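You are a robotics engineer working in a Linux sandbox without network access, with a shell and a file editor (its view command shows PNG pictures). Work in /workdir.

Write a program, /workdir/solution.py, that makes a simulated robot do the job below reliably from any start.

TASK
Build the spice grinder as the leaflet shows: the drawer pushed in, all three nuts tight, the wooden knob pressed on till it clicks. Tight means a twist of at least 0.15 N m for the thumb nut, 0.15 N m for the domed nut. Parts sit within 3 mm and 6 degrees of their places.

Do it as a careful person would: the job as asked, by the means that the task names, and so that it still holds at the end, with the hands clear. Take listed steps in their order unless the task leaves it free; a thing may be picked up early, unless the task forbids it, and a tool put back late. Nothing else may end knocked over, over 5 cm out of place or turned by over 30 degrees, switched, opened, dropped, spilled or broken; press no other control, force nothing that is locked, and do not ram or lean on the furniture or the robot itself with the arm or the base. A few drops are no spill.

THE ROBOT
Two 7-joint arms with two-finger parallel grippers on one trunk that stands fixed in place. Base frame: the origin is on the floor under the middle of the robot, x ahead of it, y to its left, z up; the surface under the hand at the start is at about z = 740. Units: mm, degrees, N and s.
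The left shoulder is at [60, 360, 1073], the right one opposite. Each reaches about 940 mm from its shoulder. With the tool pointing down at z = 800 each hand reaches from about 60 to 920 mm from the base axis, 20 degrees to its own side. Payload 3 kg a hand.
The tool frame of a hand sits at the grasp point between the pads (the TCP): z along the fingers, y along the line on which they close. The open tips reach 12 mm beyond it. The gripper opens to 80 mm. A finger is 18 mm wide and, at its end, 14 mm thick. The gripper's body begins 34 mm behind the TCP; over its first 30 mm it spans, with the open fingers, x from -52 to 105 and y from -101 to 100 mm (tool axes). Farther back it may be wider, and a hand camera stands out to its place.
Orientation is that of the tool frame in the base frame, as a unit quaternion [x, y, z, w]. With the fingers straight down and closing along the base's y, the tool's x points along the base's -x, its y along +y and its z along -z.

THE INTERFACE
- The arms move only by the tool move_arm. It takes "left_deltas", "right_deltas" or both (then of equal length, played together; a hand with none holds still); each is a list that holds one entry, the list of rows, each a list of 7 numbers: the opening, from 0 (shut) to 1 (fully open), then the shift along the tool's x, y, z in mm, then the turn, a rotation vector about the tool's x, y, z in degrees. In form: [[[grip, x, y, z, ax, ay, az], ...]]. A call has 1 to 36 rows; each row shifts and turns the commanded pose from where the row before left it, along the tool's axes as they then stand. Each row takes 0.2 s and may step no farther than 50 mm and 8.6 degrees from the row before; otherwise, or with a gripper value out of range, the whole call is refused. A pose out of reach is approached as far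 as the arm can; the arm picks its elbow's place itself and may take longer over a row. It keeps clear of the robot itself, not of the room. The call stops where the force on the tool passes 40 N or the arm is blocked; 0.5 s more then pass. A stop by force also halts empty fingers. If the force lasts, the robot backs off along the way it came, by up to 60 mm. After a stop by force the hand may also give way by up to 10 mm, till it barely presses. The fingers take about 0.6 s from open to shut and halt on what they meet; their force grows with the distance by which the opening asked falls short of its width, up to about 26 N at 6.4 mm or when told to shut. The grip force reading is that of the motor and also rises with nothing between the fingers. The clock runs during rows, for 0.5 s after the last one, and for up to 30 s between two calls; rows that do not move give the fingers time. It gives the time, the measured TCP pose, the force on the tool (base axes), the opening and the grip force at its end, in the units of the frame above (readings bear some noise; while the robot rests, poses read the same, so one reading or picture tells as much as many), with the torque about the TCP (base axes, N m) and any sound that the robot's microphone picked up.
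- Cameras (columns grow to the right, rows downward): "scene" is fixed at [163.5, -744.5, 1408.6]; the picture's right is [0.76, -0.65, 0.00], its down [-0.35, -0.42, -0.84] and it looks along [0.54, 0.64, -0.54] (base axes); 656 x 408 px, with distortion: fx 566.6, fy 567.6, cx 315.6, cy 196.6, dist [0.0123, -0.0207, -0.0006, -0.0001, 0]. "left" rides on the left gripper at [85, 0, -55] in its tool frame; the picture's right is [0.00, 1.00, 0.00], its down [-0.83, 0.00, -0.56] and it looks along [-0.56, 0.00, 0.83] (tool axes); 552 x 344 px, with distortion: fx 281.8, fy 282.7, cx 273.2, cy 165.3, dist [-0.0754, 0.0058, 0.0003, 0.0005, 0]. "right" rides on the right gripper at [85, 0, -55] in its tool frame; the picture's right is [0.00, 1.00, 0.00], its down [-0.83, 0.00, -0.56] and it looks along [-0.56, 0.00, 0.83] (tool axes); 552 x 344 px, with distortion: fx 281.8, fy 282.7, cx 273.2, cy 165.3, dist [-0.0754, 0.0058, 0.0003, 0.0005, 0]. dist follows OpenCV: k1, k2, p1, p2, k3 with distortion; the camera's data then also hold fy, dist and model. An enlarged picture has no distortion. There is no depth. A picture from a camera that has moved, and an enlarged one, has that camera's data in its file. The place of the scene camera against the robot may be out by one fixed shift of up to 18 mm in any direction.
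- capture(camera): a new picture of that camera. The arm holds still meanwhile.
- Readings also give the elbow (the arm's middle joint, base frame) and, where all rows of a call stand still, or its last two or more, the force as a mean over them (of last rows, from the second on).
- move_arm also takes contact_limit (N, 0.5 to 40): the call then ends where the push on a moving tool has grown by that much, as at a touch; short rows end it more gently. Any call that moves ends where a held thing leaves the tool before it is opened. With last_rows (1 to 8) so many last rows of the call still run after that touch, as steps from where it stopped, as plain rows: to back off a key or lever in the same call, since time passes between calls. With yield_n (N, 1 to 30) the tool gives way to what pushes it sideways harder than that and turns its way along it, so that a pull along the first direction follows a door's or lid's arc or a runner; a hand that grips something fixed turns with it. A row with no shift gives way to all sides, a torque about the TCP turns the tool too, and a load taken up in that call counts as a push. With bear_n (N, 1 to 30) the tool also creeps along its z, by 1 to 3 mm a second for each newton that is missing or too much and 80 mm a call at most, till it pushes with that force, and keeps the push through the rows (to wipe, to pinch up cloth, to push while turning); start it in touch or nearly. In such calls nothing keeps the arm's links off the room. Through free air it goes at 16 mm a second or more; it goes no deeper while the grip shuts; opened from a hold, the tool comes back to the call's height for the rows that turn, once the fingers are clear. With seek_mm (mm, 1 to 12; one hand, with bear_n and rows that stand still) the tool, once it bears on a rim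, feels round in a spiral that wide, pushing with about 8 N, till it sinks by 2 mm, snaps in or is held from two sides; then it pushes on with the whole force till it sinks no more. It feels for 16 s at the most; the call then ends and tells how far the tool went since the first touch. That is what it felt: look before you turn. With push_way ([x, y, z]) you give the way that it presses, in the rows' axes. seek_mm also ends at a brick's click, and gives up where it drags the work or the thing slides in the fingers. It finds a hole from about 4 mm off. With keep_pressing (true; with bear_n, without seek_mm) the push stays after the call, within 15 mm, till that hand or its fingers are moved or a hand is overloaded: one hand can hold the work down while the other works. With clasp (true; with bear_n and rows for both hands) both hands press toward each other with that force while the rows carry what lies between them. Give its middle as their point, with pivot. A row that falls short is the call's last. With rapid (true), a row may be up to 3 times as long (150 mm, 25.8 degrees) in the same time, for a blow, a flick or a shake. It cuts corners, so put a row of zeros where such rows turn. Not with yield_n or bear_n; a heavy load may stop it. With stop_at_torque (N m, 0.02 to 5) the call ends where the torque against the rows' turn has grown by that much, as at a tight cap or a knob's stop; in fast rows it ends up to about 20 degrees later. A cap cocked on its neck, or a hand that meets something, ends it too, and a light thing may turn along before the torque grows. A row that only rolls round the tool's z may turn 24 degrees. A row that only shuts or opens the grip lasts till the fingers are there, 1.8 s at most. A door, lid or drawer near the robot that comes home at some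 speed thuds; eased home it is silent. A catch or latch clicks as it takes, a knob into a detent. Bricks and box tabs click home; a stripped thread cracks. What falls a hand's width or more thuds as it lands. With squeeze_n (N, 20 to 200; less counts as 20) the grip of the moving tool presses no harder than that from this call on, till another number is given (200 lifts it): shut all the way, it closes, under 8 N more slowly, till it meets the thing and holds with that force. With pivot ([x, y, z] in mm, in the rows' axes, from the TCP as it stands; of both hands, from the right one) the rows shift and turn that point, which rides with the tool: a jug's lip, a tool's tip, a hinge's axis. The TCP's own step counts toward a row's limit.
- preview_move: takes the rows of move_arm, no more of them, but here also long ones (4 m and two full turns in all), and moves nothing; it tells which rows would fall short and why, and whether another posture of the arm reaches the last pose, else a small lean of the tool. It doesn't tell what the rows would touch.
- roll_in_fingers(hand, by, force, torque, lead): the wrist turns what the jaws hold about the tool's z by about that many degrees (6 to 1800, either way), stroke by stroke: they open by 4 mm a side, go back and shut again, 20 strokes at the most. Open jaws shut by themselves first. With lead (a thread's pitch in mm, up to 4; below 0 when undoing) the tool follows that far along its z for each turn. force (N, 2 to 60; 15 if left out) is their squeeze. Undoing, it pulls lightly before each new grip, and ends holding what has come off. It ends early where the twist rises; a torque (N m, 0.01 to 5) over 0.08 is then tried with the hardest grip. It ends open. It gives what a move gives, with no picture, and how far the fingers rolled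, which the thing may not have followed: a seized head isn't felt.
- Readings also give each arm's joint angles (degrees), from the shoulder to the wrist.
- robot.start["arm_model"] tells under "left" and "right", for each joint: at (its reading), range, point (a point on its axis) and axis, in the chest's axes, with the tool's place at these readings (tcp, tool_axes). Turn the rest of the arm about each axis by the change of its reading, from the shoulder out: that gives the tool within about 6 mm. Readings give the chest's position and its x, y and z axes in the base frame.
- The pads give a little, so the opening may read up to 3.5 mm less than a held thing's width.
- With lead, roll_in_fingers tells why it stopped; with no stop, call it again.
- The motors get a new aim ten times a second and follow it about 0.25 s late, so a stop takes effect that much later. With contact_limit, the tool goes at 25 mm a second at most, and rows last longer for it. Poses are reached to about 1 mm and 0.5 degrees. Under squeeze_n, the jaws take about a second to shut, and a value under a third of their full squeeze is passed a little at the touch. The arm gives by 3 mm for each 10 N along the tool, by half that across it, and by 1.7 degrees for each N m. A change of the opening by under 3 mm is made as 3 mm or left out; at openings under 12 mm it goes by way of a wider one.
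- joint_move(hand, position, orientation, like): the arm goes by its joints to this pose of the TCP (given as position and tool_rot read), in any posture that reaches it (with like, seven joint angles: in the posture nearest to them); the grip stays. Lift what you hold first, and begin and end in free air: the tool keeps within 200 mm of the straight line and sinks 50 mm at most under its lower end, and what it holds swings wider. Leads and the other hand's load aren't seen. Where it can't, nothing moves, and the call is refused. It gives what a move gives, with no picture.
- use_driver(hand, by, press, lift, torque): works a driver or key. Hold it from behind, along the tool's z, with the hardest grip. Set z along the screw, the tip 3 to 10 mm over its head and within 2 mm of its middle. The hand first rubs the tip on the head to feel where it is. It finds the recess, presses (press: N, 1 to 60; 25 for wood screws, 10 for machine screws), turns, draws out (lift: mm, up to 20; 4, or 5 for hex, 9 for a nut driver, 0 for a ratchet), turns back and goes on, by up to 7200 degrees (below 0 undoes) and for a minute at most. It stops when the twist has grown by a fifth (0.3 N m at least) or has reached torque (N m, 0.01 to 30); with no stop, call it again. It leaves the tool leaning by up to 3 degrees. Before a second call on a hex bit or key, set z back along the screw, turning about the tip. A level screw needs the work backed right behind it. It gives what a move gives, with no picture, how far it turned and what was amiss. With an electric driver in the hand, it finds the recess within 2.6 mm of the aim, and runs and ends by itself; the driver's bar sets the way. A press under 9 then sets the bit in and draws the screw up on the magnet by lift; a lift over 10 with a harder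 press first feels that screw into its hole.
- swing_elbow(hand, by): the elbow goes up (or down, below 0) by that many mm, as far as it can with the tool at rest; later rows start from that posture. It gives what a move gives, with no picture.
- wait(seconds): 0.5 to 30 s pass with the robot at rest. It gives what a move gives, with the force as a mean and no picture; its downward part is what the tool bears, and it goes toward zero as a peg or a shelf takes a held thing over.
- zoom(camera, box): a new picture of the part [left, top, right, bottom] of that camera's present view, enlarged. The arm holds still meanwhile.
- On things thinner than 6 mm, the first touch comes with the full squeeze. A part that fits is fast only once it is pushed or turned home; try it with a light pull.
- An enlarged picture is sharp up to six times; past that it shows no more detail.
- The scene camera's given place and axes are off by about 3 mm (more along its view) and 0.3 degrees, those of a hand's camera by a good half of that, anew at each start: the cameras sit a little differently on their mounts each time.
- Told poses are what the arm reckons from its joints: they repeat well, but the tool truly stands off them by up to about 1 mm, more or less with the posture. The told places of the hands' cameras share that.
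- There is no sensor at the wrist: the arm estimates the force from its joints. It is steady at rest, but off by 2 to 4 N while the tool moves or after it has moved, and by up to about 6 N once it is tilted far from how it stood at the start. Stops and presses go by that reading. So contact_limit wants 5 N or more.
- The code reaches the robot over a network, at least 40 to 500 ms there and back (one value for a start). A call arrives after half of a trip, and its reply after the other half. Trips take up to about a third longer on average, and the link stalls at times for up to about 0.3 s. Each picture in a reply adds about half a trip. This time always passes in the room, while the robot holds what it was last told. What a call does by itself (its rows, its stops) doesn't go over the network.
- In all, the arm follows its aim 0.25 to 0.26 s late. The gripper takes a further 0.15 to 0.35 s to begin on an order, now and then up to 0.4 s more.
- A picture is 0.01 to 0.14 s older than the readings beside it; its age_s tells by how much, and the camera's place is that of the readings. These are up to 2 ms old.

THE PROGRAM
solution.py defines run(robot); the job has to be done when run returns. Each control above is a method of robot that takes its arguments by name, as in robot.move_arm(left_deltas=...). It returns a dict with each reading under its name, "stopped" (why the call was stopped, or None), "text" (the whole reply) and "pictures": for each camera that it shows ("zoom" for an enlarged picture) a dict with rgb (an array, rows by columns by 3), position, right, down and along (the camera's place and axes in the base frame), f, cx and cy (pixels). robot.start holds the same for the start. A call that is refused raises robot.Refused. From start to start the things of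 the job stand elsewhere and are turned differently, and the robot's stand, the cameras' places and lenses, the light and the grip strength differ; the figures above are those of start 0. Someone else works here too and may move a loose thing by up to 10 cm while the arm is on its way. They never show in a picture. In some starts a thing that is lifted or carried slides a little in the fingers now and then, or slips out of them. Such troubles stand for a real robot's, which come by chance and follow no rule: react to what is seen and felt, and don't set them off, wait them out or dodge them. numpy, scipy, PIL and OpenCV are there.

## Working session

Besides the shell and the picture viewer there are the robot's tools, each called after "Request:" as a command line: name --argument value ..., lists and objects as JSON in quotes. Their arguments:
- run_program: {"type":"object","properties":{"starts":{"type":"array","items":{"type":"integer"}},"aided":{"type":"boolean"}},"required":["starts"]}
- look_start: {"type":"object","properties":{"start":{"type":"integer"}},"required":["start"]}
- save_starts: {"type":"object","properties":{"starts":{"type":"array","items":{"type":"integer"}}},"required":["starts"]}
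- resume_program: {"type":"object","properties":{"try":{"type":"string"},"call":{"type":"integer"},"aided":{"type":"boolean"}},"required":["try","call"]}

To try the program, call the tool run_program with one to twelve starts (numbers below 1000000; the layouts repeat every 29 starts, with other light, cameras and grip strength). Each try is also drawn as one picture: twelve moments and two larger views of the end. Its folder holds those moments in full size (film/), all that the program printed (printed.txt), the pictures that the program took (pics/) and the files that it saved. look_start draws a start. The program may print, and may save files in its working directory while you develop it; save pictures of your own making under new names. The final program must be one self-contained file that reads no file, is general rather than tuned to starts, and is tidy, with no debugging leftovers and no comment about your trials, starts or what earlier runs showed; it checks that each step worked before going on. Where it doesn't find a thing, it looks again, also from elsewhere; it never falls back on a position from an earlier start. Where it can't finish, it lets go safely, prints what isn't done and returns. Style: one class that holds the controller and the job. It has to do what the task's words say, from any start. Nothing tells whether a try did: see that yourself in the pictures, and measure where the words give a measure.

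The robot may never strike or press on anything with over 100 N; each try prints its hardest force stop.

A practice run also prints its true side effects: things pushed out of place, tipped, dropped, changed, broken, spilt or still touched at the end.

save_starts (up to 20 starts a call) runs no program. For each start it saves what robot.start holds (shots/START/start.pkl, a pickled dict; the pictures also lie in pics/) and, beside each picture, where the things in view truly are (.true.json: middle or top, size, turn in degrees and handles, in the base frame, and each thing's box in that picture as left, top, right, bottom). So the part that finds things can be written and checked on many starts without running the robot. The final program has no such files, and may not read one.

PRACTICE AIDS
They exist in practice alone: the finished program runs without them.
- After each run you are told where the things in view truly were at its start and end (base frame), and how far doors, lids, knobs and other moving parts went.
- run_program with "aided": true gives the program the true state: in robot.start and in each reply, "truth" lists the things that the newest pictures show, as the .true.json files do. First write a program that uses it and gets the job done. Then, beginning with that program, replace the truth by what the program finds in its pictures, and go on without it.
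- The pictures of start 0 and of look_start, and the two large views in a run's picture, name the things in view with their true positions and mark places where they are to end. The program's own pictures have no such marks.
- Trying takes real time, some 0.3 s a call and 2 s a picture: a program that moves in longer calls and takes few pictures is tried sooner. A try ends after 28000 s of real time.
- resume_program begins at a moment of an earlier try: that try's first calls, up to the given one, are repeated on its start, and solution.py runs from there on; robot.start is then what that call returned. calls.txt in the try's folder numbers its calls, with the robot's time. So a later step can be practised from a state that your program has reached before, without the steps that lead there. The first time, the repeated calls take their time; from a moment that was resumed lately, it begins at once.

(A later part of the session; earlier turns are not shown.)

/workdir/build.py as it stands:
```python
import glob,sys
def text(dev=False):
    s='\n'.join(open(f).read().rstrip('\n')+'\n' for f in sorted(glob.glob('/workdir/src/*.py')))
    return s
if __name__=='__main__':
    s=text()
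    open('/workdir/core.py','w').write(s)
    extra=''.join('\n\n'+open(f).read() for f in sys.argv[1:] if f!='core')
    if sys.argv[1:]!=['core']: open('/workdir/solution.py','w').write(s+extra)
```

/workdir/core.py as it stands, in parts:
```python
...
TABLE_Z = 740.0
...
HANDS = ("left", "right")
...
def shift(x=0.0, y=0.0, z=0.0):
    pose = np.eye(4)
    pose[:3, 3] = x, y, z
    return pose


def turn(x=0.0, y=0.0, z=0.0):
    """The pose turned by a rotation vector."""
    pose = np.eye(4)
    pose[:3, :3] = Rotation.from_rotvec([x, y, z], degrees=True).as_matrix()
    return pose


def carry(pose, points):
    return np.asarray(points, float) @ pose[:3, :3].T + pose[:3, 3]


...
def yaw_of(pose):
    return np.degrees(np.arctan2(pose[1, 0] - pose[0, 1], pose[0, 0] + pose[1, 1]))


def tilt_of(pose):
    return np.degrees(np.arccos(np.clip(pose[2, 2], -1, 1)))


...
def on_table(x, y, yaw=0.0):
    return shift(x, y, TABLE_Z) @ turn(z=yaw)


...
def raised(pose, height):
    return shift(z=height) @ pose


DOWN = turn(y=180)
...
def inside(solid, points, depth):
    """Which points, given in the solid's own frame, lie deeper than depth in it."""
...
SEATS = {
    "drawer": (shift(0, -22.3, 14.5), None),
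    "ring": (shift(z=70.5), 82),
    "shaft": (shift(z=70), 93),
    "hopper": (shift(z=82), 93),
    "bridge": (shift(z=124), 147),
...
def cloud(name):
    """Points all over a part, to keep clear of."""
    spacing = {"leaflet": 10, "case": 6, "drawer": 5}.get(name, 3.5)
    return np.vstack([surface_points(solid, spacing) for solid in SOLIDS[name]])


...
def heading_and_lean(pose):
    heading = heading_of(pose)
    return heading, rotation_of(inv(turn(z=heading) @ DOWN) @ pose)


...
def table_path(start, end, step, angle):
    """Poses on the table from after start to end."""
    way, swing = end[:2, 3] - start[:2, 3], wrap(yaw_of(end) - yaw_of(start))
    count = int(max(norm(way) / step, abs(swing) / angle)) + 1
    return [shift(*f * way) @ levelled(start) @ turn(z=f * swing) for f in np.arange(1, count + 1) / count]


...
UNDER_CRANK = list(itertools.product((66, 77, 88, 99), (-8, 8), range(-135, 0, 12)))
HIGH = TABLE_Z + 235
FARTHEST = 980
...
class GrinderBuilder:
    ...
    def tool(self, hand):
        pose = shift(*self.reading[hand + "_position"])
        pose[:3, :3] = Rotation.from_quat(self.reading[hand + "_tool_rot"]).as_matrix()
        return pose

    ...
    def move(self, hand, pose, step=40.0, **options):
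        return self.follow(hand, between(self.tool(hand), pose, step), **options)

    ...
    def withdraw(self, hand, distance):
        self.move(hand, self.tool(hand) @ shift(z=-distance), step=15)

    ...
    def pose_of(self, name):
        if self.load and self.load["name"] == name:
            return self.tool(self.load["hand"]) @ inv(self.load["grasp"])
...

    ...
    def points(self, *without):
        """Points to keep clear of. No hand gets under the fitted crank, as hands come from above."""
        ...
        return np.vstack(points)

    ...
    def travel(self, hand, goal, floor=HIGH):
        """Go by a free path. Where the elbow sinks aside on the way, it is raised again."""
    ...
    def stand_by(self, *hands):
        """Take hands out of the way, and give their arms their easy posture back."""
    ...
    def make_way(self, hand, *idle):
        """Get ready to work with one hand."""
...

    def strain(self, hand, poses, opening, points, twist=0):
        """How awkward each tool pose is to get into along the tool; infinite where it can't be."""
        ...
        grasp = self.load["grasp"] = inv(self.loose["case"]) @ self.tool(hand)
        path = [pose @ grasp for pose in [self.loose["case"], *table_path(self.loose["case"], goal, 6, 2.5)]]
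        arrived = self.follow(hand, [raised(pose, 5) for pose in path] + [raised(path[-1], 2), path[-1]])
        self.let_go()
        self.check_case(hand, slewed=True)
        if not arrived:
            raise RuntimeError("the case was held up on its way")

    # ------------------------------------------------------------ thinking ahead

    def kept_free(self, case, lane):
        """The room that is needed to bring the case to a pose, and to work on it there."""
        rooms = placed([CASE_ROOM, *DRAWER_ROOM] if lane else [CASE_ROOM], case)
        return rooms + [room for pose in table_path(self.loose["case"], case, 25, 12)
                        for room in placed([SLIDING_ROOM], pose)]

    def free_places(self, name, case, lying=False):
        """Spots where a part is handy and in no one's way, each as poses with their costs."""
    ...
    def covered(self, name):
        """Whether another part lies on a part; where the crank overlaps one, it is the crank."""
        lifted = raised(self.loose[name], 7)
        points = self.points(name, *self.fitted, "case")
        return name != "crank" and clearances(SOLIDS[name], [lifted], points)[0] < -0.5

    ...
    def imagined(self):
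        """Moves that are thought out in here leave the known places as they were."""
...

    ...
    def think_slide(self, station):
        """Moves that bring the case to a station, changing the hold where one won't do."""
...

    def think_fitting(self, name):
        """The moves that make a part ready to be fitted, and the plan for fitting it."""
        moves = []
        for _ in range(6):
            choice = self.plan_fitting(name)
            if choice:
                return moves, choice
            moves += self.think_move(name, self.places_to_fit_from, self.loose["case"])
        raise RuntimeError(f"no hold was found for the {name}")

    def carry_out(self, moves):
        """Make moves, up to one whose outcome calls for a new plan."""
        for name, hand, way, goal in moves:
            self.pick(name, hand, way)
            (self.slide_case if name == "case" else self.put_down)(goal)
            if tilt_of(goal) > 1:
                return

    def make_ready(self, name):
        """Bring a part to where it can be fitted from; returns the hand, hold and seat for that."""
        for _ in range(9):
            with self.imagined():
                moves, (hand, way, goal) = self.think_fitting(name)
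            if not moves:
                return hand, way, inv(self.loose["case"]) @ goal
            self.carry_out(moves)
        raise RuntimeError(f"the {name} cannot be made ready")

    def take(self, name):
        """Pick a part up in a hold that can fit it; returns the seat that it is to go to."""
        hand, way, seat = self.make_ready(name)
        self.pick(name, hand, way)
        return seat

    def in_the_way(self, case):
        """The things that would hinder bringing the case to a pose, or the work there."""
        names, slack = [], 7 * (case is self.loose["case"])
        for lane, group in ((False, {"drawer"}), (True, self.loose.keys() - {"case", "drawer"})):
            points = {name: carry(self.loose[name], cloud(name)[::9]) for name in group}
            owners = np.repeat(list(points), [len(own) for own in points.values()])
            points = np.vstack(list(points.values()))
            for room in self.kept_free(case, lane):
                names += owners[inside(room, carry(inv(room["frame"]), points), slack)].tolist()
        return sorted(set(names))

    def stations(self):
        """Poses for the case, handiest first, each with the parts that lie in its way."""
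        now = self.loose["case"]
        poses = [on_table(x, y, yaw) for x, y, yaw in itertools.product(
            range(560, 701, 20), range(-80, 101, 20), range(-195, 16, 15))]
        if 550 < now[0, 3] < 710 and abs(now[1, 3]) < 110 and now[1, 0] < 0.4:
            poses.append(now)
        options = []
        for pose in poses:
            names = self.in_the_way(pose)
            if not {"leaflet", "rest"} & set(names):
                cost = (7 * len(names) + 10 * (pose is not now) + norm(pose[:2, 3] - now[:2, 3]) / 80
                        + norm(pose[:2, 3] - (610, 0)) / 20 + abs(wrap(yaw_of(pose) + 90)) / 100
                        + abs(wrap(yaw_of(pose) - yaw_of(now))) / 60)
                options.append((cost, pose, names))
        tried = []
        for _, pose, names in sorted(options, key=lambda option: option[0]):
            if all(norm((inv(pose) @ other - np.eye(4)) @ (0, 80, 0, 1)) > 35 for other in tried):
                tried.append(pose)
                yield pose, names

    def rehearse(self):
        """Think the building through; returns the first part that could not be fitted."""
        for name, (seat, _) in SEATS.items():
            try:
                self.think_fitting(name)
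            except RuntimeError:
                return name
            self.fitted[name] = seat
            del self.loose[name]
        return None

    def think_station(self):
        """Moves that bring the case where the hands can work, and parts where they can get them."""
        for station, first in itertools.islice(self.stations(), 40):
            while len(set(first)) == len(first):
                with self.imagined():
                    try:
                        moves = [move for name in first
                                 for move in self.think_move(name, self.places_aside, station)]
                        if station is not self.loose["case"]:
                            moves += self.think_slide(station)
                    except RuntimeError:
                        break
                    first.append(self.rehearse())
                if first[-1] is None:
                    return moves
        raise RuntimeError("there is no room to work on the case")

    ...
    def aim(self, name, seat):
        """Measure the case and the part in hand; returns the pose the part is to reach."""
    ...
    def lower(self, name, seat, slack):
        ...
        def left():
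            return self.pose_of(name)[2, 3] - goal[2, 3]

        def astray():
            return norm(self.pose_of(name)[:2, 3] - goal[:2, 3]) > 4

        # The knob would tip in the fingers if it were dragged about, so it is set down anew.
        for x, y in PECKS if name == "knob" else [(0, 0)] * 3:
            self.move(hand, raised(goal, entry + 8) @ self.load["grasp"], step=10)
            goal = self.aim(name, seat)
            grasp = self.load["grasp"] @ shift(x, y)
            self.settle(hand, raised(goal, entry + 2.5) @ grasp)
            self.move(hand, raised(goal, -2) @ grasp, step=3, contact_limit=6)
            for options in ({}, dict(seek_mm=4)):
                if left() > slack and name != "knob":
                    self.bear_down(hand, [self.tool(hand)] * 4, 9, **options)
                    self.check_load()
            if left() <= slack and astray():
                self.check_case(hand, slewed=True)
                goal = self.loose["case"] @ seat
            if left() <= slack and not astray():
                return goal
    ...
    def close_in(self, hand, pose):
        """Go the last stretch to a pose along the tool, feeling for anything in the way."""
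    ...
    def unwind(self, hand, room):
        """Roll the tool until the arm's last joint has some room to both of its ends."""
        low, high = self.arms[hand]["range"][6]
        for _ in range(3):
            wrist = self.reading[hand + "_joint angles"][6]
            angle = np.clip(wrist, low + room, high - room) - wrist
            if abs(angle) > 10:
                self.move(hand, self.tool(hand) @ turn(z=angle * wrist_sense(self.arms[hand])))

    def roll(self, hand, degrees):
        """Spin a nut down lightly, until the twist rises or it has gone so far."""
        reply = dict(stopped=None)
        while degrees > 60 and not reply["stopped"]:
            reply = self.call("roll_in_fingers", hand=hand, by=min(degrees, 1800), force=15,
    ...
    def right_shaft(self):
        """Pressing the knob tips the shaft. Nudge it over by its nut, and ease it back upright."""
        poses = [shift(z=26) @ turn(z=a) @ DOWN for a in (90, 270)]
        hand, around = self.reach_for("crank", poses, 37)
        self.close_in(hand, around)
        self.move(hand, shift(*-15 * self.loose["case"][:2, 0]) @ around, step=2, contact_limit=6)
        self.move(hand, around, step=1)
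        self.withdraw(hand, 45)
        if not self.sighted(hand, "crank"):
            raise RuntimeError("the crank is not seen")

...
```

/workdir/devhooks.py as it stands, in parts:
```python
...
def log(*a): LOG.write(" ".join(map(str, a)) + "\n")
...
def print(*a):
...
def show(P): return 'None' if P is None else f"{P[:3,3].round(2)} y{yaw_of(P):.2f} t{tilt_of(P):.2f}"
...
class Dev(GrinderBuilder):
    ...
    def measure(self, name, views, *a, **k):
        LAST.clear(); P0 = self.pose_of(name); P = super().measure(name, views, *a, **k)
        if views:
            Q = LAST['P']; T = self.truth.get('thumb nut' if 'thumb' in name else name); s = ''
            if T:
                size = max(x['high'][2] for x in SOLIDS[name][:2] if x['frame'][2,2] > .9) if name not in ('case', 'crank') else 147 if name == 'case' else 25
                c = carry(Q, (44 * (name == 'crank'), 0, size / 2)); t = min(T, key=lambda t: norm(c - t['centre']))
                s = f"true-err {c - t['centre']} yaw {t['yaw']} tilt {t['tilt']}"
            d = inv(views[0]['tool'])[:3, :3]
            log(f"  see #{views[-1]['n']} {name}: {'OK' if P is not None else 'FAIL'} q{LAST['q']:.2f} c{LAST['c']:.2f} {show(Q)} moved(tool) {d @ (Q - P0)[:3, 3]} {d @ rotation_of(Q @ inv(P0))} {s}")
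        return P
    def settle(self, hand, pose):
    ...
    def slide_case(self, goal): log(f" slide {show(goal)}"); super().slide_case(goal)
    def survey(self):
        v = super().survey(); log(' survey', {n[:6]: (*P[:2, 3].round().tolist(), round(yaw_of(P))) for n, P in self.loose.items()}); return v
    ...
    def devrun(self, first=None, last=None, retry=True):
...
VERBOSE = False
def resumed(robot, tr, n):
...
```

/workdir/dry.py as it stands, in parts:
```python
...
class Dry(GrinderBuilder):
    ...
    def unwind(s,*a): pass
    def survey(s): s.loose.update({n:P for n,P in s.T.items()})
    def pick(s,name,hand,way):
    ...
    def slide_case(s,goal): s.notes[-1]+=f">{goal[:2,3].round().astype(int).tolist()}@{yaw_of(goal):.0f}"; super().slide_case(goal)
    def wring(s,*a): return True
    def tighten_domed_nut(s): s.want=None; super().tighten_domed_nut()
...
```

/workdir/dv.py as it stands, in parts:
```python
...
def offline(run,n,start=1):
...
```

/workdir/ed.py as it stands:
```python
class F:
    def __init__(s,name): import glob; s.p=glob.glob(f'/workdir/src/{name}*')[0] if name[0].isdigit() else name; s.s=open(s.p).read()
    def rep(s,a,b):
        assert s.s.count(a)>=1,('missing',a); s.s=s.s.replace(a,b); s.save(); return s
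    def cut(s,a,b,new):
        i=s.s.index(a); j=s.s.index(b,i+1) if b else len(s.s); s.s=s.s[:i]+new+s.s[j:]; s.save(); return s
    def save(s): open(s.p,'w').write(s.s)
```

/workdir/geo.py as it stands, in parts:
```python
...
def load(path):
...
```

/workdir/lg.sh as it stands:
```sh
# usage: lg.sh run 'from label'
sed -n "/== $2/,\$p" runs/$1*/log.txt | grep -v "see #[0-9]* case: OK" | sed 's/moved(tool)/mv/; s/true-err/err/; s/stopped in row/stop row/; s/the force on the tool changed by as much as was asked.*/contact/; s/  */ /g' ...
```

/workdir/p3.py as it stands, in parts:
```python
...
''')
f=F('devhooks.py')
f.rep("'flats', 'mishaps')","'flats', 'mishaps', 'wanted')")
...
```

```bash
cd /workdir && python - <<'E'
from ed import F
f=F('70')
f.rep('''    # ------------------------------------------------------------ thinking ahead
''','''    def push_case(self, hand, push, goal):
        """With parts on it the case has no rim to hold, so open fingers push it by a wall."""
        self.make_way(hand, *HANDS)
        self.opening[hand] = 80.0
        self.approach = hand, self.loose["case"] @ push
        self.travel(hand, self.loose["case"] @ push @ shift(z=-45), floor=0)
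        self.close_in(hand, self.loose["case"] @ push)
        self.move(hand, goal @ push, step=5, contact_limit=30)
        self.loose["case"] = on_table(*(self.tool(hand) @ inv(push))[:2, 3], yaw_of(goal))
        self.withdraw(hand, 45)
        self.stand_by(hand)
        self.survey()

    # ------------------------------------------------------------ thinking ahead
''')
f.rep('''points = self.points(name, *self.fitted, "case")
        return name != "crank"''','''points = self.points(name, *self.fitted, "case", "rest")
        return name != "crank"''')
f.rep('''    def think_fitting(self, name):''','''    def think_push(self, station):
        """The move that pushes the case straight to a station."""
        case = on_table(*self.loose["case"][:2, 3], yaw_of(station))
        x, y, _ = carry(inv(case), station[:3, 3])
        side = round(np.degrees(np.arctan2(y, x))) % 360
        pushes = [turn(z=side) @ shift(-WALLS[side] - 4, 0, height) @ DOWN @ turn(y=-lean) @ shift(9, 0, -12)
                  for lean, height in ((32, 30), (48, 55))]
        costs = 0
        for pose in [case, *table_path(case, station, 40, 90)]:
            self.loose["case"] = pose
            costs = np.maximum(costs, [self.strain(hand, [pose @ push for push in pushes], 80, self.points())
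                                       for hand in HANDS])
        if costs.min() == np.inf:
            raise RuntimeError("the case cannot be pushed there")
        hand, push = np.unravel_index(costs.argmin(), costs.shape)
        return [("case", HANDS[hand], pushes[push], station)]

    def think_fitting(self, name):''')
f.rep('''        for name, hand, way, goal in moves:
            self.pick(name, hand, way)''','''        for name, hand, way, goal in moves:
            if name == "case" and self.fitted:
                self.push_case(hand, way, goal)
                return
            self.pick(name, hand, way)''')
f.rep('''        """Bring a part to where it can be fitted from; returns the hand, hold and seat for that."""
        for _ in range(9):
            with self.imagined():
                moves, (hand, way, goal) = self.think_fitting(name)
            if not moves:
                return hand, way, inv(self.loose["case"]) @ goal
            self.carry_out(moves)
''','''        """Bring a part to where it can be fitted from; returns the hand, hold and seat for that.

        If the case bars the way to the part, the case is moved.
        """
        for _ in range(9):
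            try:
                with self.imagined():
                    moves, (hand, way, goal) = self.think_fitting(name)
                if not moves:
                    return hand, way, inv(self.loose["case"]) @ goal
            except RuntimeError:
                moves = self.think_station()
            self.carry_out(moves)
''')
f.rep('''        for lane, group in ((False, {"drawer"}), (True, self.loose.keys() - {"case", "drawer"})):
            points''','''        others = self.loose.keys() - {"case", "drawer"}
        for lane, group in ((False, {"drawer"}), (True, others)) if "drawer" in self.loose else ((False, others),):
            points''')
f.rep('''        now = self.loose["case"]
        poses = [on_table(x, y, yaw) for x, y, yaw in itertools.product(
            range(560, 701, 20), range(-80, 101, 20), range(-195, 16, 15))]
''','''        now = self.loose["case"]
        if self.fitted:
            poses = [on_table(*carry(now @ turn(z=side), (way, 0, 0))[:2], yaw_of(now))
                     for side in WALLS for way in range(60, 221, 40)]
            poses = [pose for pose in poses if 490 < pose[0, 3] < 730 and abs(pose[1, 3]) < 220]
        else:
            poses = [on_table(x, y, yaw) for x, y, yaw in itertools.product(
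                range(560, 701, 20), range(-80, 101, 20), range(-195, 16, 15))]
''')
f.rep('''        for name, (seat, _) in SEATS.items():
            try:
                self.think_fitting(name)
            except RuntimeError:
                return name
            self.fitted[name] = seat
''','''        for name in [name for name in SEATS if name not in self.fitted]:
            try:
                self.think_fitting(name)
            except RuntimeError:
                return name
            self.fitted[name] = SEATS[name][0]
''')
f.rep('''                            moves += self.think_slide(station)''','''                            moves += (self.think_push if self.fitted else self.think_slide)(station)''')
f.rep('''            self.move(hand, raised(goal, entry + 8) @ self.load["grasp"], step=10)
            goal = self.aim(name, seat)
            grasp = self.load["grasp"] @ shift(x, y)
            self.settle(hand, raised(goal, entry + 2.5) @ grasp)
            self.move(hand, raised(goal, -2) @ grasp, step=3, contact_limit=6)
''','''            for _ in range(3):
                self.move(hand, raised(goal, entry + 8) @ self.load["grasp"], step=10)
                goal = self.aim(name, seat)
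                if not astray():
                    break
            grasp = self.load["grasp"] @ shift(x, y)
            self.settle(hand, raised(goal, entry + 2.5) @ grasp)
            if self.move(hand, raised(goal, -2) @ grasp, step=3, contact_limit=6) and name == "knob":
                raise RuntimeError("the knob has not met its pin")
''')
f.rep('''shift(*-15 * self.loose["case"][:2, 0]) @ around''','''shift(*-15 * self.pose_of("crank")[:2, 0]) @ around''')
F('60').rep('''HIGH = TABLE_Z + 235''','''# For each way in which the case can be pushed, how far from its middle the fingers meet it.
WALLS = {0: 62, 90: 66.3, 180: 62, 270: 58}
HIGH = TABLE_Z + 235''')
F('devhooks.py').rep('''    def survey(self):''','''    def push_case(self, hand, push, goal): log(f" push {hand} {show(goal)} {heading_and_lean(goal @ push)}"); super().push_case(hand, push, goal)
    def survey(self):''')
F('dry.py').rep('''    def wring(s,*a)''','''    def push_case(s,hand,push,goal):
        s.notes.append(f"PUSH:{hand[0]}{round(tilt_of(push))}>{goal[:2,3].round().astype(int).tolist()}"); super().push_case(hand,push,goal)
    def wring(s,*a)''').rep("def survey(s): s.loose.update({n:P for n,P in s.T.items()})","def survey(s): s.loose.update({} if s.loose else s.T)")
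E
grep -h "contact_limit': 6" -B0 /dev/null; for d in runs/0[56]0*; do sed -n '/== knob/,/== right/p' $d/log.txt | grep "contact_limit': 6" | tail -2 | head -1 | cut -c1-110; done
cat > t1.py <<'E'
from dv import *
for run,n,s,name in (('060_start70',358,12,'collar'),('060_start69',613,11,'knob'),('060_start73',221,15,'bridge')):
    b=offline(run,n,s); t=time.time()
    try:
        with b.imagined(): print('fit',b.think_fitting(name)[0].__len__())
    except RuntimeError as e:
        print(e,time.time()-t)
        try: print([(m[0],m[1],show(m[3])) for m in b.think_station()],time.time()-t)
        except RuntimeError as e: print(e,time.time()-t)
E
python t1.py
```

```text
   #591 1426s r {'contact_limit': 6} p[578.1, -67.3, 927.2] F[-0.1, -0.7, 1.9] gap 28.8 stopped in row 8 (righ
   #571 1349s r {'contact_limit': 6} p[690.1, -33.6, 927.2] F[0.2, -3.1, 5.0] gap 29.0  
   #569 1430s r {'contact_limit': 6} p[618.1, -44.4, 927.3] F[-0.9, -1.6, 4.2] gap 28.7 stopped in row 8 (righ
   #591 1445s r {'contact_limit': 6} p[638.6, -38.3, 927.9] F[0.9, -0.6, 1.5] gap 28.8 stopped in row 7 (right
   #649 1478s r {'contact_limit': 6} p[551.3, -22.2, 930.0] F[-1.0, -1.3, 1.0] gap 28.5 stopped in row 8 (righ
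   #567 1326s r {'contact_limit': 6} p[566.1, -50.0, 926.5] F[0.5, 1.5, 3.1] gap 28.6 stopped in row 7 (right 
   #597 1380s r {'contact_limit': 6} p[597.8, -5.3, 928.7] F[-0.5, -2.8, 0.3] gap 28.8 stopped in row 7 (right
   #565 1563s r {'contact_limit': 6} p[668.9, -43.6, 928.0] F[-0.2, -0.4, 1.5] gap 28.9 stopped in row 8 (righ
   #592 1328s r {'contact_limit': 6} p[779.1, -27.1, 926.9] F[2.0, -0.3, 1.6] gap 28.7 stopped in row 8 (right
   #511 1199s r {'contact_limit': 6} p[605.2, 25.9, 927.8] F[0.1, -0.5, -0.2] gap 28.6 stopped in row 7 (right
   #551 1325s r {'contact_limit': 6} p[509.0, -12.2, 929.4] F[-1.0, 0.0, -0.1] gap 28.8 stopped in row 8 (righ
   #602 1592s l {'contact_limit': 6} p[793.0, 106.2, 928.5] F[0.1, 2.8, 0.0] gap 29.1 stopped in row 8 (left h
   #594 1530s r {'contact_limit': 6} p[559.3, -66.0, 927.7] F[-1.3, 0.4, 1.4] gap 28.6 stopped in row 7 (right
   #560 1327s r {'contact_limit': 6} p[697.5, -28.6, 927.1] F[-0.8, -1.8, 1.4] gap 28.8 stopped in row 7 (righ
   #547 1260s r {'contact_limit': 6} p[616.5, -50.7, 927.6] F[1.0, -1.0, 2.1] gap 28.9 stopped in row 8 (right
   #550 1312s r {'contact_limit': 6} p[683.1, -22.0, 927.5] F[1.0, -2.1, 2.3] gap 28.6 stopped in row 7 (right
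   #547 1427s r {'contact_limit': 6} p[695.3, -49.5, 927.0] F[1.6, -0.5, 1.2] gap 28.6 stopped in row 8 (right
   #564 1309s r {'contact_limit': 6} p[445.7, -181.0, 770.6] F[0.1, -1.1, -0.7] gap 28.7  the right forearm le
   #513 1470s r {'contact_limit': 6} p[560.2, -60.6, 928.6] F[0.1, -1.0, 0.8] gap 28.9 stopped in row 7 (right
   #563 1324s r {'contact_limit': 6} p[632.2, -55.0, 929.1] F[-0.7, -1.7, -1.2] gap 28.6 stopped in row 8 (rig
   #590 1310s r {'contact_limit': 6} p[552.8, 50.2, 926.1] F[1.8, 1.3, 1.5] gap 28.7 stopped in row 8 (right h
   #599 1460s l {'contact_limit': 6} p[623.7, -24.9, 926.8] F[-0.5, -1.4, 0.7] gap 28.6 stopped in row 8 (left
the collar is out of reach 0.6464941501617432
[('case', 'right', '[556.   115.88 740.  ] yaw -140.11 tilt 0.00')] 5.032710075378418
the knob is out of reach 1.3736371994018555
there is no room to work on the case 12.1456618309021
fit 0
```

```bash
cd /workdir && python - <<'E'
from ed import F
f=F('70')
f.rep('''            if self.move(hand, raised(goal, -2) @ grasp, step=3, contact_limit=6) and name == "knob":
                raise''','''            depth = 6 if name == "knob" else 2
            if self.move(hand, raised(goal, -depth) @ grasp, step=3, contact_limit=6) and name == "knob":
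                raise''')
f.cut('''    def in_the_way(self, case):''','''    def stations(self):''','''    def in_the_way(self, case):
        """The things that would hinder bringing the case to a pose, or the work there.

        A case that is pushed straight may pass close by parts.
        """
        names, drawer = [], self.loose.keys() & {"drawer"}
        for lane, group in ((False, drawer), (bool(drawer), self.loose.keys() - {"case", "drawer"})):
            points = {name: carry(self.loose[name], cloud(name)[::9]) for name in group}
            owners = np.repeat(list(points), [len(own) for own in points.values()])
            points = np.vstack([np.zeros((0, 3)), *points.values()])
            slack = 17 * np.isin(owners, list(SEATS))[:, None] if self.fitted else 7 * (case is self.loose["case"])
            for room in self.kept_free(case, lane):
                names += owners[inside(room, carry(inv(room["frame"]), points), slack)].tolist()
        return sorted(set(names))

''')
F('60').rep("110, 102, (-5, 300))","110, 102, (-30, 300))").rep("88, 80, (-5, 300))","88, 80, (-30, 300))")
E
python t1.py; cat > e1.py <<'E'
def run(robot):
    global VERBOSE; VERBOSE=True
    b=resumed(robot,'060_start70',358); b.devrun('collar','collar')
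E
python build.py devhooks.py e1.py
```

```text
the collar is out of reach 0.6787621974945068
[('case', 'right', '[581.66  85.19 740.  ] yaw -140.11 tilt 0.00')] 5.933600902557373
the knob is out of reach 1.3356380462646484
[('case', 'left', '[518.91 -88.45 740.  ] yaw -133.47 tilt 0.00')] 5.458994150161743
fit 0
```

Request:
resume_program --try "060_start70" --call 358 --aided true

```text
start 70: the program ran to its end; ended at 989 s after 85 calls; force stops 0; side effects: none; picture: runs/063_start70/film.png
truly, at the start (base frame, mm): spice grinder case middle [531.0, 252.0, 813.0], turned 107.0 degrees; grinder drawer middle [529.0, 40.0, 762.0], turned 83.0 degrees; grinding ring middle [884.0, 271.0, 751.0], turned 74.0 degrees; cone shaft middle [662.0, 291.0, 791.0], turned -120.0 degrees; copper hopper middle [731.0, 425.0, 761.0], turned 87.0 degrees; iron bridge middle [747.0, -207.0, 754.0], turned -95.0 degrees; white bushing middle [556.0, -212.0, 747.0], turned 145.0 degrees; notched collar middle [776.0, -55.0, 744.0], turned -95.0 degrees; red crank middle [651.0, -268.0, 752.0], turned -85.0 degrees; thumb nut middle [549.0, -126.0, 747.0], turned 33.0 degrees; thumb nut middle [811.0, -186.0, 747.0], turned -127.0 degrees; domed nut middle [457.0, -209.0, 749.0], turned -44.0 degrees; wooden knob middle [550.0, -66.0, 754.0], turned -29.0 degrees; grinder parts rest middle [719.0, -205.0, 745.0], turned -95.0 degrees; leaflet middle [954.0, -195.0, 873.0], turned -91.0 degrees
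truly, at the end (base frame, mm): spice grinder case middle [592.0, 74.0, 813.0], turned -141.0 degrees; grinder drawer middle [578.0, 91.0, 776.0], turned -141.0 degrees; grinding ring middle [593.0, 73.0, 821.0], turned 69.0 degrees; cone shaft middle [592.0, 72.0, 861.0], turned -126.0 degrees; copper hopper middle [592.0, 74.0, 843.0], turned 81.0 degrees; iron bridge middle [592.0, 74.0, 868.0], turned -141.0 degrees; notched collar middle [592.0, 73.0, 886.0], turned -10.0 degrees; red crank middle [651.0, -268.0, 752.0], turned -85.0 degrees; thumb nut middle [639.0, 112.0, 879.0], turned -61.0 degrees; thumb nut middle [546.0, 35.0, 879.0], turned 4.0 degrees; domed nut middle [457.0, -209.0, 749.0], turned -44.0 degrees; wooden knob middle [550.0, -66.0, 754.0], turned -29.0 degrees; grinder parts rest middle [719.0, -205.0, 745.0], turned -95.0 degrees
```

```bash
cd /workdir && grep -v "see #.*case: OK" runs/063_start70/log.txt | sed "s/ARM real.*el/el/; s/\.0,/,/g; s/moved(tool)//" | cut -c1-180 | head -40; tail -2 runs/063_start70/log.txt | cut -c1-400
```

```text
== collar (call 358, 857 s, real 450)
 push right [581.66  85.19 740.  ] y-140.11 t0.00 (np.float64(129.89052565531924), array([  0., -32.,   0.]))
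   #359 865s l {} p[582.3, 168.2, 975.7] F[0.7, 0, 1.9] gap 79.9   el [-5, -12, 0.0]
   #360 867s l {} p[501.6, 385.2, 975.7] F[0, 0.3, -0.6] gap 79.9   el [-2, 26, -1.0]
   #361 869s l {} p[452.2, 514.1, 1123.6] F[0, -2, 0.1] gap 79.9   el [-27, 79, -7.0]
   #362 870s l {'by': 8.853317390548227} p[452.4, 513.4, 1123.9] F[0.8, -0.9, 1.0] gap 79.9   el [-20, 57, -3.0]
   #363 872s l {} p[450.7, 521.4, 1160.3] F[-0.5, -1.8, 0.5] gap 79.9   el [-21, 58, -4.0]
   #364 874s r {} p[461.2, -497.5, 813.6] F[-0.2, 1.6, -2.0] gap 79.9   el [8, 24, -1.0]
   #365 876s r {} p[545.8, -310.4, 813.7] F[-0.5, -0.6, -0.9] gap 79.9   el [1, -30, -2.0]
   #366 879s r {} p[637.9, -128.2, 813.9] F[-2.3, -0.6, -2.8] gap 79.9   el [18, -71, -14.0]
   #367 880s r {} p[684.1, -37.8, 814.4] F[-3.1, 0.3, -0.6] gap 79.9   el [20, -62, -18.0]
   #368 881s r {} p[681.5, -35.1, 807.5] F[-2.6, -0.7, -0.6] gap 79.9   el [20, -63, -18.0]
   #369 882s r {} p[682.4, -34.8, 807.4] F[-1, 0.2, -0.1] gap 79.9   el [20, -62, -18.0]
   #370 883s r {} p[682.3, -34.8, 807.4] F[-0.6, 0.4, -0.5] gap 79.9   el [20, -62, -18.0]
   #371 884s r {} p[681.4, -34.5, 808.0] F[-1.7, 0.1, -1.1] gap 79.9   el [20, -62, -18.0]
  settle 4 calls err [-0.47  0.23 -0.14] [ 0.15  0.01 -0.06]
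   #372 886s r {'contact_limit': 10} p[668.7, -19, 774.9] F[-0.8, -0.8, -0.6] gap 79.9   el [22, -65, -19.0]
  settle 0 calls err [0.08 0.03 0.55] [ 0.15  0.01 -0.06]
   #373 889s r {'contact_limit': 30} p[636.6, 19.2, 776.2] F[6.6, -9, -1.2] gap 79.9   el [29, -69, -21.0]
   #374 891s r {} p[645.9, 8.6, 813.6] F[-2.3, 0.5, -1.7] gap 79.9   el [28, -69, -21.0]
   #375 893s r {} p[613, -94.1, 974.4] F[-0.3, 1.9, -1.6] gap 79.9   el [16, -46, -5.0]
   #376 895s r {} p[542.7, -297.3, 974.8] F[-1.3, 2.1, -3.0] gap 79.9   el [-1, 15, -1.0]
   #377 898s r {} p[461.2, -495.3, 975.6] F[0.4, 1.2, -1.7] gap 79.9   el [10, 28, -2.0]
   #378 899s r {} p[450.4, -519.8, 1159.5] F[-0.6, 1.2, -1.7] gap 79.9   el [19, 41, -3.0]
   #379 902s l {} p[478.9, 378.6, 1020.1] F[0.9, 1.7, 0.6] gap 79.9   el [-1, 11, -1.0]
   #380 904s r {} p[458.8, -375.1, 1020.4] F[-0.1, -0.4, -0.5] gap 79.9   el [4, 59, -7.0]
   #381 906s r {} p[473.4, -146.4, 1020.5] F[0.6, -1.5, -0.8] gap 79.9   el [-5, 13, -0.0]
   #382 907s r {} p[481, -60.2, 1019.7] F[-1.1, -1.4, -0.6] gap 79.9   el [27, -41, -5.0]
   #385 910s l {} p[690, 379.8, 1020.5] F[0, 0.4, 2.3] gap 79.9  
   #388 912s l {} p[691.3, 120, 1020.1] F[0.2, -2.1, 0.3] gap 79.9  
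   #391 914s l {} p[480.2, 119.5, 1021.6] F[-0.9, 0.4, 1.6] gap 79.9  
 survey {'leafle': (954, -194, -90), 'case': (592, 73, -141), 'rest': (719, -206, 85), 'crank': (645, -226, -85), 'knob': (565, -75, 149), 'collar': (788, 23, 1), 'domed ': (456, -
 pick collar left at [788.  23. 755.] heading -74 lean [  0. -10.   0.]
   #394 920s r {} p[452.8, -505.9, 1090.4] F[-0.9, 0.9, -2.5] gap 79.9   el [23, 54, -6.0]
   #395 921s r {} p[449.4, -520.4, 1159.1] F[-0.3, 0.4, -2.0] gap 79.9   el [27, 56, -6.0]
   #396 923s l {} p[627.8, 61.5, 975.1] F[-0.2, -1.1, -0.5] gap 56.1   el [-3, -5, 0.0]
   #397 925s l {} p[786.8, 31.7, 975.1] F[-2.6, -1.4, 0.5] gap 56.1   el [3, 7, -2.0]
   #399 927s l {} p[786.8, 31.2, 800.9] F[-1.3, -1.6, 1.0] gap 56.1   el [3, 6, -3.0]
  see #400 collar: OK q0.67 c0.63 [788.14  23.58 740.89] y0.52 t0.14  [ 0.09 -0.03 -0.92] [ 0.03 -0.14 -0.01] true-err [-0.86 -0.41  1.39] yaw -94.0 tilt 0
   #401 928s l {} p[785.8, 30.2, 791.3] F[0.2, -2, 1.3] gap 56.1   el [3, 6, -4.0]
== end (call 442, 988 s, real 516)
AUDIT drawe [0.2, 0.3, -1.0] t0 y0; ring [-0.1, 1.4, -0.5] t0; shaft [1.3, 1.6, -0.5] t0; hoppe [0.0, 0.0, 0.0] t0; bridg [0.0, 0.0, 0.0] t0; colla [0.6, 0.8, 0.5] t0; crank [125.4, 302.9, -150.5] t0 y56; thumb [-0.4, 0.0, 0.0] t0; thumb [0.3, 1.4, 0.0] t0; domed [283.0, 135.0, -160.5] t0; knob [31.7, 82.4, -162.5] t80
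```

```bash
cd /workdir && python - <<'E'
from ed import F
f=F('70')
f.rep('''        self.travel(hand, self.loose["case"] @ push @ shift(z=-45), floor=0)
        self.close_in(hand, self.loose["case"] @ push)
        self.move(hand, goal @ push, step=5, contact_limit=30)
''','''        self.travel(hand, self.loose["case"] @ push @ shift(z=-45))
        self.close_in(hand, self.loose["case"] @ push)
        way = (goal - self.loose["case"])[:2, 3]
        self.move(hand, shift(*10 * way / norm(way)) @ goal @ push, step=5, contact_limit=30)
''')
E
cat > e1.py <<'E'
def run(robot):
    b=resumed(robot,'060_start69',613); b.devrun('knob')
E
python build.py devhooks.py e1.py; sh lg.sh 060_start59 "right shaft" 200 | head -30; grep AUDIT runs/060_start{59,75}/log.txt | cut -c1-420
```

```text
== right shaft (call 613, 1552 s, real 1376)
 see #616 crank: OK q0.65 c0.72 [581.7 19.88 891.08] y-104.05 t3.05 mv [ 0.71 -1.06 -1.29] [-1.48 -0.33 -1. ] err [-0.23 -0.35 -0.74] yaw -105.0 tilt 2
 sighted crank True [ 0.76 -0.13 151.69] y1.60 t3.04
 #620 1564s r {'contact_limit': 10} p[581.0, 19.9, 917.3] F[-0.3, 1.4, 1.4] gap 37.0 
 #625 1570s r {'contact_limit': 6} p[584.7, 28.1, 917.2] F[-2.8, -2.0, 0.5] gap 37.3 stop row 7 (right hand): contact
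 see #629 crank: OK q0.56 c0.77 [581.66 19.49 891.27] y-102.48 t2.79 mv [-0.13 -0. -0.09] [ 0.19 0.29 -1.46] err [-1.02 -1. -0.38] yaw -103.0 tilt 2
 sighted crank True [ 0.76 0. 151.78] y3.06 t2.84
== swing back (call 629, 1575 s, real 1389)
 see #632 crank: OK q0.66 c0.76 [582.03 19.65 890.3 ] y-102.51 t0.35 mv [-0. 0.49 1.07] [-1.77 2.13 0.17] err [-0.45 -0.36 0.66] yaw -103.0 tilt 2
 sighted crank True [ 1.03 -0.41 150.71] y2.88 t0.37
 #634 1586s r {'contact_limit': 10} p[581.7, 19.3, 915.4] F[-1.4, -0.2, 2.4] gap 37.0 
 see #640 crank: OK q0.64 c0.76 [581.9 19.22 891.14] y-106.34 t2.43 mv [ 0.2 -0.17 -0.7 ] [ 1.09 -1.79 0.63] err [-1.55 -0.49 -0.22] yaw -106.0 tilt 2
 sighted crank True [ 1.09 -0.2 151.41] y-0.63 t2.23
 see #643 crank: OK q0.58 c0.79 [581.45 20.39 889.61] y-106.70 t0.18 mv [-0.45 0.02 0.96] [0.47 2.28 0.26] err [-2.22 1.27 0.18] yaw -106.0 tilt 2
 sighted crank True [ 0.72 -0.26 150.47] y-0.83 t0.20
== end (call 644, 1602 s, real 1405)
AUDIT drawe [0.0, 0.5, -1.0] t0 y0; ring [-1.9, -0.6, -0.5] t0; shaft [0.0, 0.0, 0.5] t2; hoppe [-1.0, -0.3, 0.0] t0; bridg [-1.0, -0.3, 0.0] t0; colla [0.0, 0.0, -0.5] t0; crank [0.6, 0.3, -0.5] t2 y
runs/060_start59/log.txt:AUDIT drawe [0.0, 0.5, -1.0] t0 y0; ring [-1.9, -0.6, -0.5] t0; shaft [0.0, 0.0, 0.5] t2; hoppe [-1.0, -0.3, 0.0] t0; bridg [-1.0, -0.3, 0.0] t0; colla [0.0, 0.0, -0.5] t0; crank [0.6, 0.3, -0.5] t2 y0; thumb [0.2, 0.6, 0.0] t0; thumb [-0.2, -0.6, 0.0] t0; domed [2.2, -0.4, -0.5] t2; knob [1.5, -0.1, -1.5] t2
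runs/060_start75/log.txt:AUDIT drawe [0.0, 0.3, -1.0] t0 y0; ring [0.0, 0.0, -0.5] t0; shaft [1.4, 0.4, 0.5] t2; hoppe [0.0, 0.0, 0.0] t0; bridg [0.0, 0.0, 0.0] t0; bushi [0.9, -0.5, -0.5] t0; colla [1.4, 0.4, -0.5] t0; crank [0.8, -0.4, -0.5] t2 y0; thumb [0.8, -0.5, 0.0] t0; thumb [0.5, 0.8, 0.0] t0; domed [2.2, -0.1, -0.5] t2; knob [1.0, -0.0, -0.5] t2
```

Request:
resume_program --try "060_start69" --call 613 --aided true

```text
start 69: the program ran to its end; ended at 1683 s after 196 calls; force stops 0; side effects: none; picture: runs/064_start69/film.png
truly, at the start (base frame, mm): spice grinder case middle [805.0, 92.0, 813.0], turned -116.0 degrees; grinder drawer middle [627.0, 282.0, 762.0], turned -124.0 degrees; grinding ring middle [839.0, 391.0, 751.0], turned 144.0 degrees; cone shaft middle [841.0, 294.0, 791.0], turned -82.0 degrees; copper hopper middle [633.0, 440.0, 761.0], turned -174.0 degrees; iron bridge middle [846.0, -194.0, 754.0], turned -86.0 degrees; white bushing middle [670.0, 40.0, 747.0], turned 47.0 degrees; notched collar middle [529.0, -130.0, 744.0], turned 117.0 degrees; red crank middle [694.0, -132.0, 752.0], turned 113.0 degrees; thumb nut middle [660.0, -293.0, 747.0], turned -58.0 degrees; thumb nut middle [627.0, 121.0, 747.0], turned 143.0 degrees; domed nut middle [555.0, -67.0, 749.0], turned 46.0 degrees; wooden knob middle [405.0, -192.0, 754.0], turned -116.0 degrees; grinder parts rest middle [818.0, -195.0, 745.0], turned -86.0 degrees
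truly, at the end (base frame, mm): spice grinder case middle [515.0, -95.0, 813.0], turned -133.0 degrees; grinder drawer middle [499.0, -79.0, 776.0], turned -133.0 degrees; grinding ring middle [516.0, -96.0, 821.0], turned 179.0 degrees; cone shaft middle [516.0, -96.0, 861.0], turned 36.0 degrees; copper hopper middle [515.0, -95.0, 843.0], turned -172.0 degrees; iron bridge middle [515.0, -95.0, 868.0], turned 46.0 degrees; notched collar middle [516.0, -96.0, 885.0], turned 132.0 degrees; red crank middle [485.0, -127.0, 903.0], turned -135.0 degrees; thumb nut middle [557.0, -52.0, 879.0], turned -137.0 degrees; thumb nut middle [474.0, -139.0, 879.0], turned -154.0 degrees; domed nut middle [515.0, -97.0, 909.0], turned 136.0 degrees; wooden knob middle [453.0, -159.0, 918.0], turned 137.0 degrees
```

```bash
cd /workdir && sh lg.sh 064_start69 "knob" 190 | head -60; grep AUDIT runs/064_start69/log.txt
```

```text
== knob (call 613, 1397 s, real 48)
 push left [518.91 -88.45 740. ] y-133.47 t0.00 (np.float64(-133.46584965345798), array([ 0., -48., 0.]))
 #622 1421s l {'contact_limit': 10} p[698.8, 100.8, 795.9] F[5.1, -0.3, -0.2] gap 79.8 
 #624 1429s l {'contact_limit': 30} p[582.8, -21.7, 797.2] F[11.9, 8.3, -2.5] gap 79.8 
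 #625 1431s l {'contact_limit': 30} p[566.4, -37.9, 796.3] F[12.7, 9.1, 0.0] gap 79.8 
 see #645 crank: OK q0.60 c0.73 [516.17 -94.76 891.08] y-61.24 t1.19 mv [-0.51 -0.55 0.17] [ 4.78 -0.3 -9.69] err [-0.55 0.44 0.66] yaw -61.0 tilt 2
 survey {'leafle': (1009.0, -260.0, -83), 'case': (515.0, -94.0, -133), 'rest': (817.0, -193.0, 94), 'knob': (666.0, -56.0, -51)}
 pick knob right at [678. -71. 758.] heading 128 lean [ -0. -20. -0.]
 #651 1475s r {'by': 19.43909470372887} p[613.4, -155.2, 975.2] F[-0.3, -0.8, 1.1] gap 45.8 
 #653 1478s r {'by': 25.346131161630183} p[686.9, -82.8, 974.7] F[0.0, -0.7, -0.5] gap 45.8 
 see #656 knob: OK q0.70 c0.65 [666.06 -55.62 772.68] y-50.79 t135.61 mv [ 0.34 -0.28 0.07] [-0.17 0.16 -0.48] err [0.11 1.25 0.46] yaw 90.0 tilt 135
 #659 1484s r {'contact_limit': 10} p[678.5, -71.0, 757.4] F[-0.2, -1.2, -0.8] gap 45.8 
 gap 28.7
 put down [615.68 70.95 750.87] y150.00 t80.00
 see #667 knob: OK q0.84 c0.74 [615.88 71.26 770.42] y149.75 t79.27 mv [ 0.22 -0.02 -0.19] [-0.03 0.91 0.07] err [ 0.18 0.43 -0.14] yaw -138.0 tilt 79
 #669 1500s r {'contact_limit': 6} p[594.8, 83.3, 758.0] F[-0.1, -1.5, -0.9] gap 28.7 stop row 5 (right hand): contact
 #676 1513s r {'by': 13.505888296628655} p[450.8, -520.3, 1159.9] F[0.6, -0.4, 0.5] gap 37.8 
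 see #680 knob: OK q0.67 c0.81 [614.13 68.68 750.55] y153.99 t79.89 mv [ 0.43 -0.03 0.35] [0.1 0.14 0.04] err [-0.24 0.66 -0.21] yaw -157.0 tilt 80
 pick knob left at [591. 79. 759.] heading 4 lean [ 0. -0. 0.]
 see #687 knob: OK q0.66 c0.79 [613.97 67.82 750.42] y154.26 t80.03 mv [ 0.44 -0.48 0.47] [-0.02 0.03 -0.22] err [-0.44 -0.28 -0.37] yaw -157.0 tilt 80
 #690 1536s l {'contact_limit': 10} p[590.2, 77.8, 759.3] F[-0.9, -1.0, 2.5] gap 48.6 
 gap 29.0
 put down [635.68 70.95 750.89] y150.00 t80.06
 see #694 knob: FAIL q0.35 c0.70 [638.96 71.2 771.31] y149.75 t82.95 mv [-2.71 -0.26 -1.63] [-0.06 -3. -0.78] err [-1.11 0.08 0.58] yaw -148.0 tilt 81
 #696 1544s l {'contact_limit': 6} p[612.9, 82.9, 758.7] F[0.1, 1.3, 1.5] gap 29.0 stop row 7 (left hand): contact
 see #701 knob: OK q0.69 c0.80 [640.56 73.31 750.53] y158.02 t79.93 mv [ 0.17 -0.01 0.35] [0.06 0.07 0.07] err [ 0.67 0.13 -0.24] yaw -153.0 tilt 80
 pick knob left at [615. 83. 759.] heading -22 lean [ 0. -20. 0.]
 see #709 knob: OK q0.60 c0.78 [639.6 72.48 750.61] y157.89 t79.98 mv [ 0.78 -1.03 0. ] [0.07 0.04 0.18] err [-0.28 -0.67 -0.17] yaw -153.0 tilt 80
 #711 1568s l {'contact_limit': 10} p[614.4, 82.7, 758.7] F[-3.1, 2.1, 0.2] gap 46.2 
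 gap 28.7
 put down [580.04 80.03 740. ] y-150.00 t0.00
 see #717 knob: OK q0.83 c0.76 [580.25 80.12 757.94] y-150.08 t0.35 mv [ 0.1 0.04 -0.48] [-0.03 0.19 -0.05] err [0.34 0.18 0.44] yaw -140.0 tilt 0
 #719 1580s l {'contact_limit': 6} p[582.5, 81.6, 768.2] F[4.5, -1.7, 0.9] gap 28.7 stop row 5 (left hand): contact
 pick knob left at [580. 80. 769.] heading 15 lean [0. 0. 0.]
 see #726 knob: OK q0.65 c0.77 [580.14 80.27 740.17] y-150.02 t0.03 mv [-0.19 0.19 -0.17] [-0.01 -0.03 0. ] err [0.13 0.26 0.67] yaw -140.0 tilt 0
 #731 1595s l {'contact_limit': 10} p[580.8, 80.6, 768.4] F[-0.2, 0.5, 0.7] gap 45.8 
 gap 28.7
 see #740 knob: OK q0.76 c0.74 [ 559.14 -173.56 922.77] y-165.92 t0.38 mv [-0.06 0.04 -0.47] [-0.07 0.15 0. ] err [ 0.26 -0.59 0.27] yaw -155.0 tilt 0
 see #741 crank: OK q0.68 c0.80 [517.15 -95.12 890.32] y-60.74 t2.57 mv [0.33 0.22 0.36] [-0.52 -0.25 -0.02] err [ 0.81 -0. -1.13] yaw -61.0 tilt 2
 see #742 crank: OK q0.69 c0.78 [517.18 -95.13 890.32] y-60.67 t2.63 mv [-0.03 -0.01 -0. ] [-0.07 -0.03 -0.07] err [ 0.88 0. -1.16] yaw -61.0 tilt 2
 #744 1610s l {'contact_limit': 6} p[562.2, -174.0, 925.3] F[0.9, 1.2, 2.4] gap 28.7 stop row 9 (left hand): contact
 see #748 knob: OK q0.67 c0.73 [ 560.59 -173.54 897.46] y-60.70 t2.25 mv [-0.1 -0.33 -0.5 ] [-1.96 0.9 0. ] err [-0.09 -0.19 -0.05] yaw -149.0 tilt 2
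 sighted knob True [ 26.38 86.22 158.86] y72.67 t2.16
 see #751 knob: OK q0.67 c0.73 [ 560.49 -173.38 897.96] y-60.62 t2.26 mv [-0.47 -0. -0.7 ] [-1.98 0.9 -0.01] err [-0.21 -0.05 0.45] yaw -149.0 tilt 2
 sighted knob True [ 25.88 86.27 159.06] y72.66 t2.18
 #755 1621s l {'contact_limit': 6} p[561.2, -174.4, 946.0] F[1.9, 1.2, 0.7] gap 0.0 stop row 6 (left hand): contact
 #756 1623s l {'bear_n': 14} p[561.0, -174.4, 943.7] F[1.6, 1.2, 13.8] gap 0.0 
 #757 1625s l {'bear_n': 22} p[561.6, -175.1, 943.1] F[-0.1, -1.1, 21.6] gap 0.0 heard: snap
 see #761 crank: OK q0.54 c0.76 [516.63 -95.92 889.94] y-59.85 t2.67 mv [ 0.5 -0.73 0.15] [ 0.12 0.53 -0.78] err [ 1. -0.43 -1.63] yaw -60.0 tilt 2
 sighted crank True [ 0.42 0.87 151. ] y73.43 t2.60
 see #763 knob: OK q0.62 c0.72 [ 560.87 -173.14 896.33] y-59.82 t2.27 mv [ 0.64 -0.1 -2.54] [-2.01 0.94 0.01] err [ 0.2 0.21 -0.19] yaw -148.0 tilt 2
 sighted knob True [ 26.41 86.02 157.49] y73.44 t2.22
== right shaft (call 763, 1628 s, real 189)
 see #766 crank: OK q0.59 c0.71 [516.46 -96.07 890.27] y-59.48 t2.80 mv [-0.82 0.09 -0.22] [-0.11 0.27 -0.46] err [ 1.11 -0.44 -1.4 ] yaw -60.0 tilt 2
 sighted crank True [ -0.24 1.01 151.45] y73.80 t2.57
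 #771 1638s l {'contact_limit': 10} p[516.7, -96.5, 916.8] F[0.6, 2.6, 1.6] gap 37.4 
 #772 1640s l {'contact_limit': 6} p[510.7, -87.6, 916.8] F[3.1, -1.5, 0.5] gap 37.4 stop row 8 (left hand): contact
 see #776 crank: OK q0.72 c0.80 [515.9 -95.68 890.67] y-57.17 t2.32 mv [ 0. 0.96 -0.02] [ 0.35 -0.39 -2.46] err [ 0.95 -0.08 -1.61] yaw -59.0 tilt 0
 sighted crank True [ -0.51 0.09 151.48] y76.27 t2.23
== swing back (call 776, 1644 s, real 199)
AUDIT drawe [-0.8, -0.3, -1.0] t0 y0; ring [0.0, 1.4, -0.5] t0; shaft [0.0, 1.4, -0.5] t0; hoppe [-0.0, 0.0, 0.0] t0; bridg [-0.0, 0.0, 0.0] t0; bushi [0.0, 1.4, -0.5] t0; colla [0.0, 1.4, -0.5] t0; crank [-0.1, -0.1, 0.5] t0 y-2; thumb [-0.1, 1.4, 0.0] t0; thumb [0.1, 0.0, 0.0] t0; domed [1.5, 1.4, -0.5] t0; knob [0.1, -1.7, 1.5] t0
```

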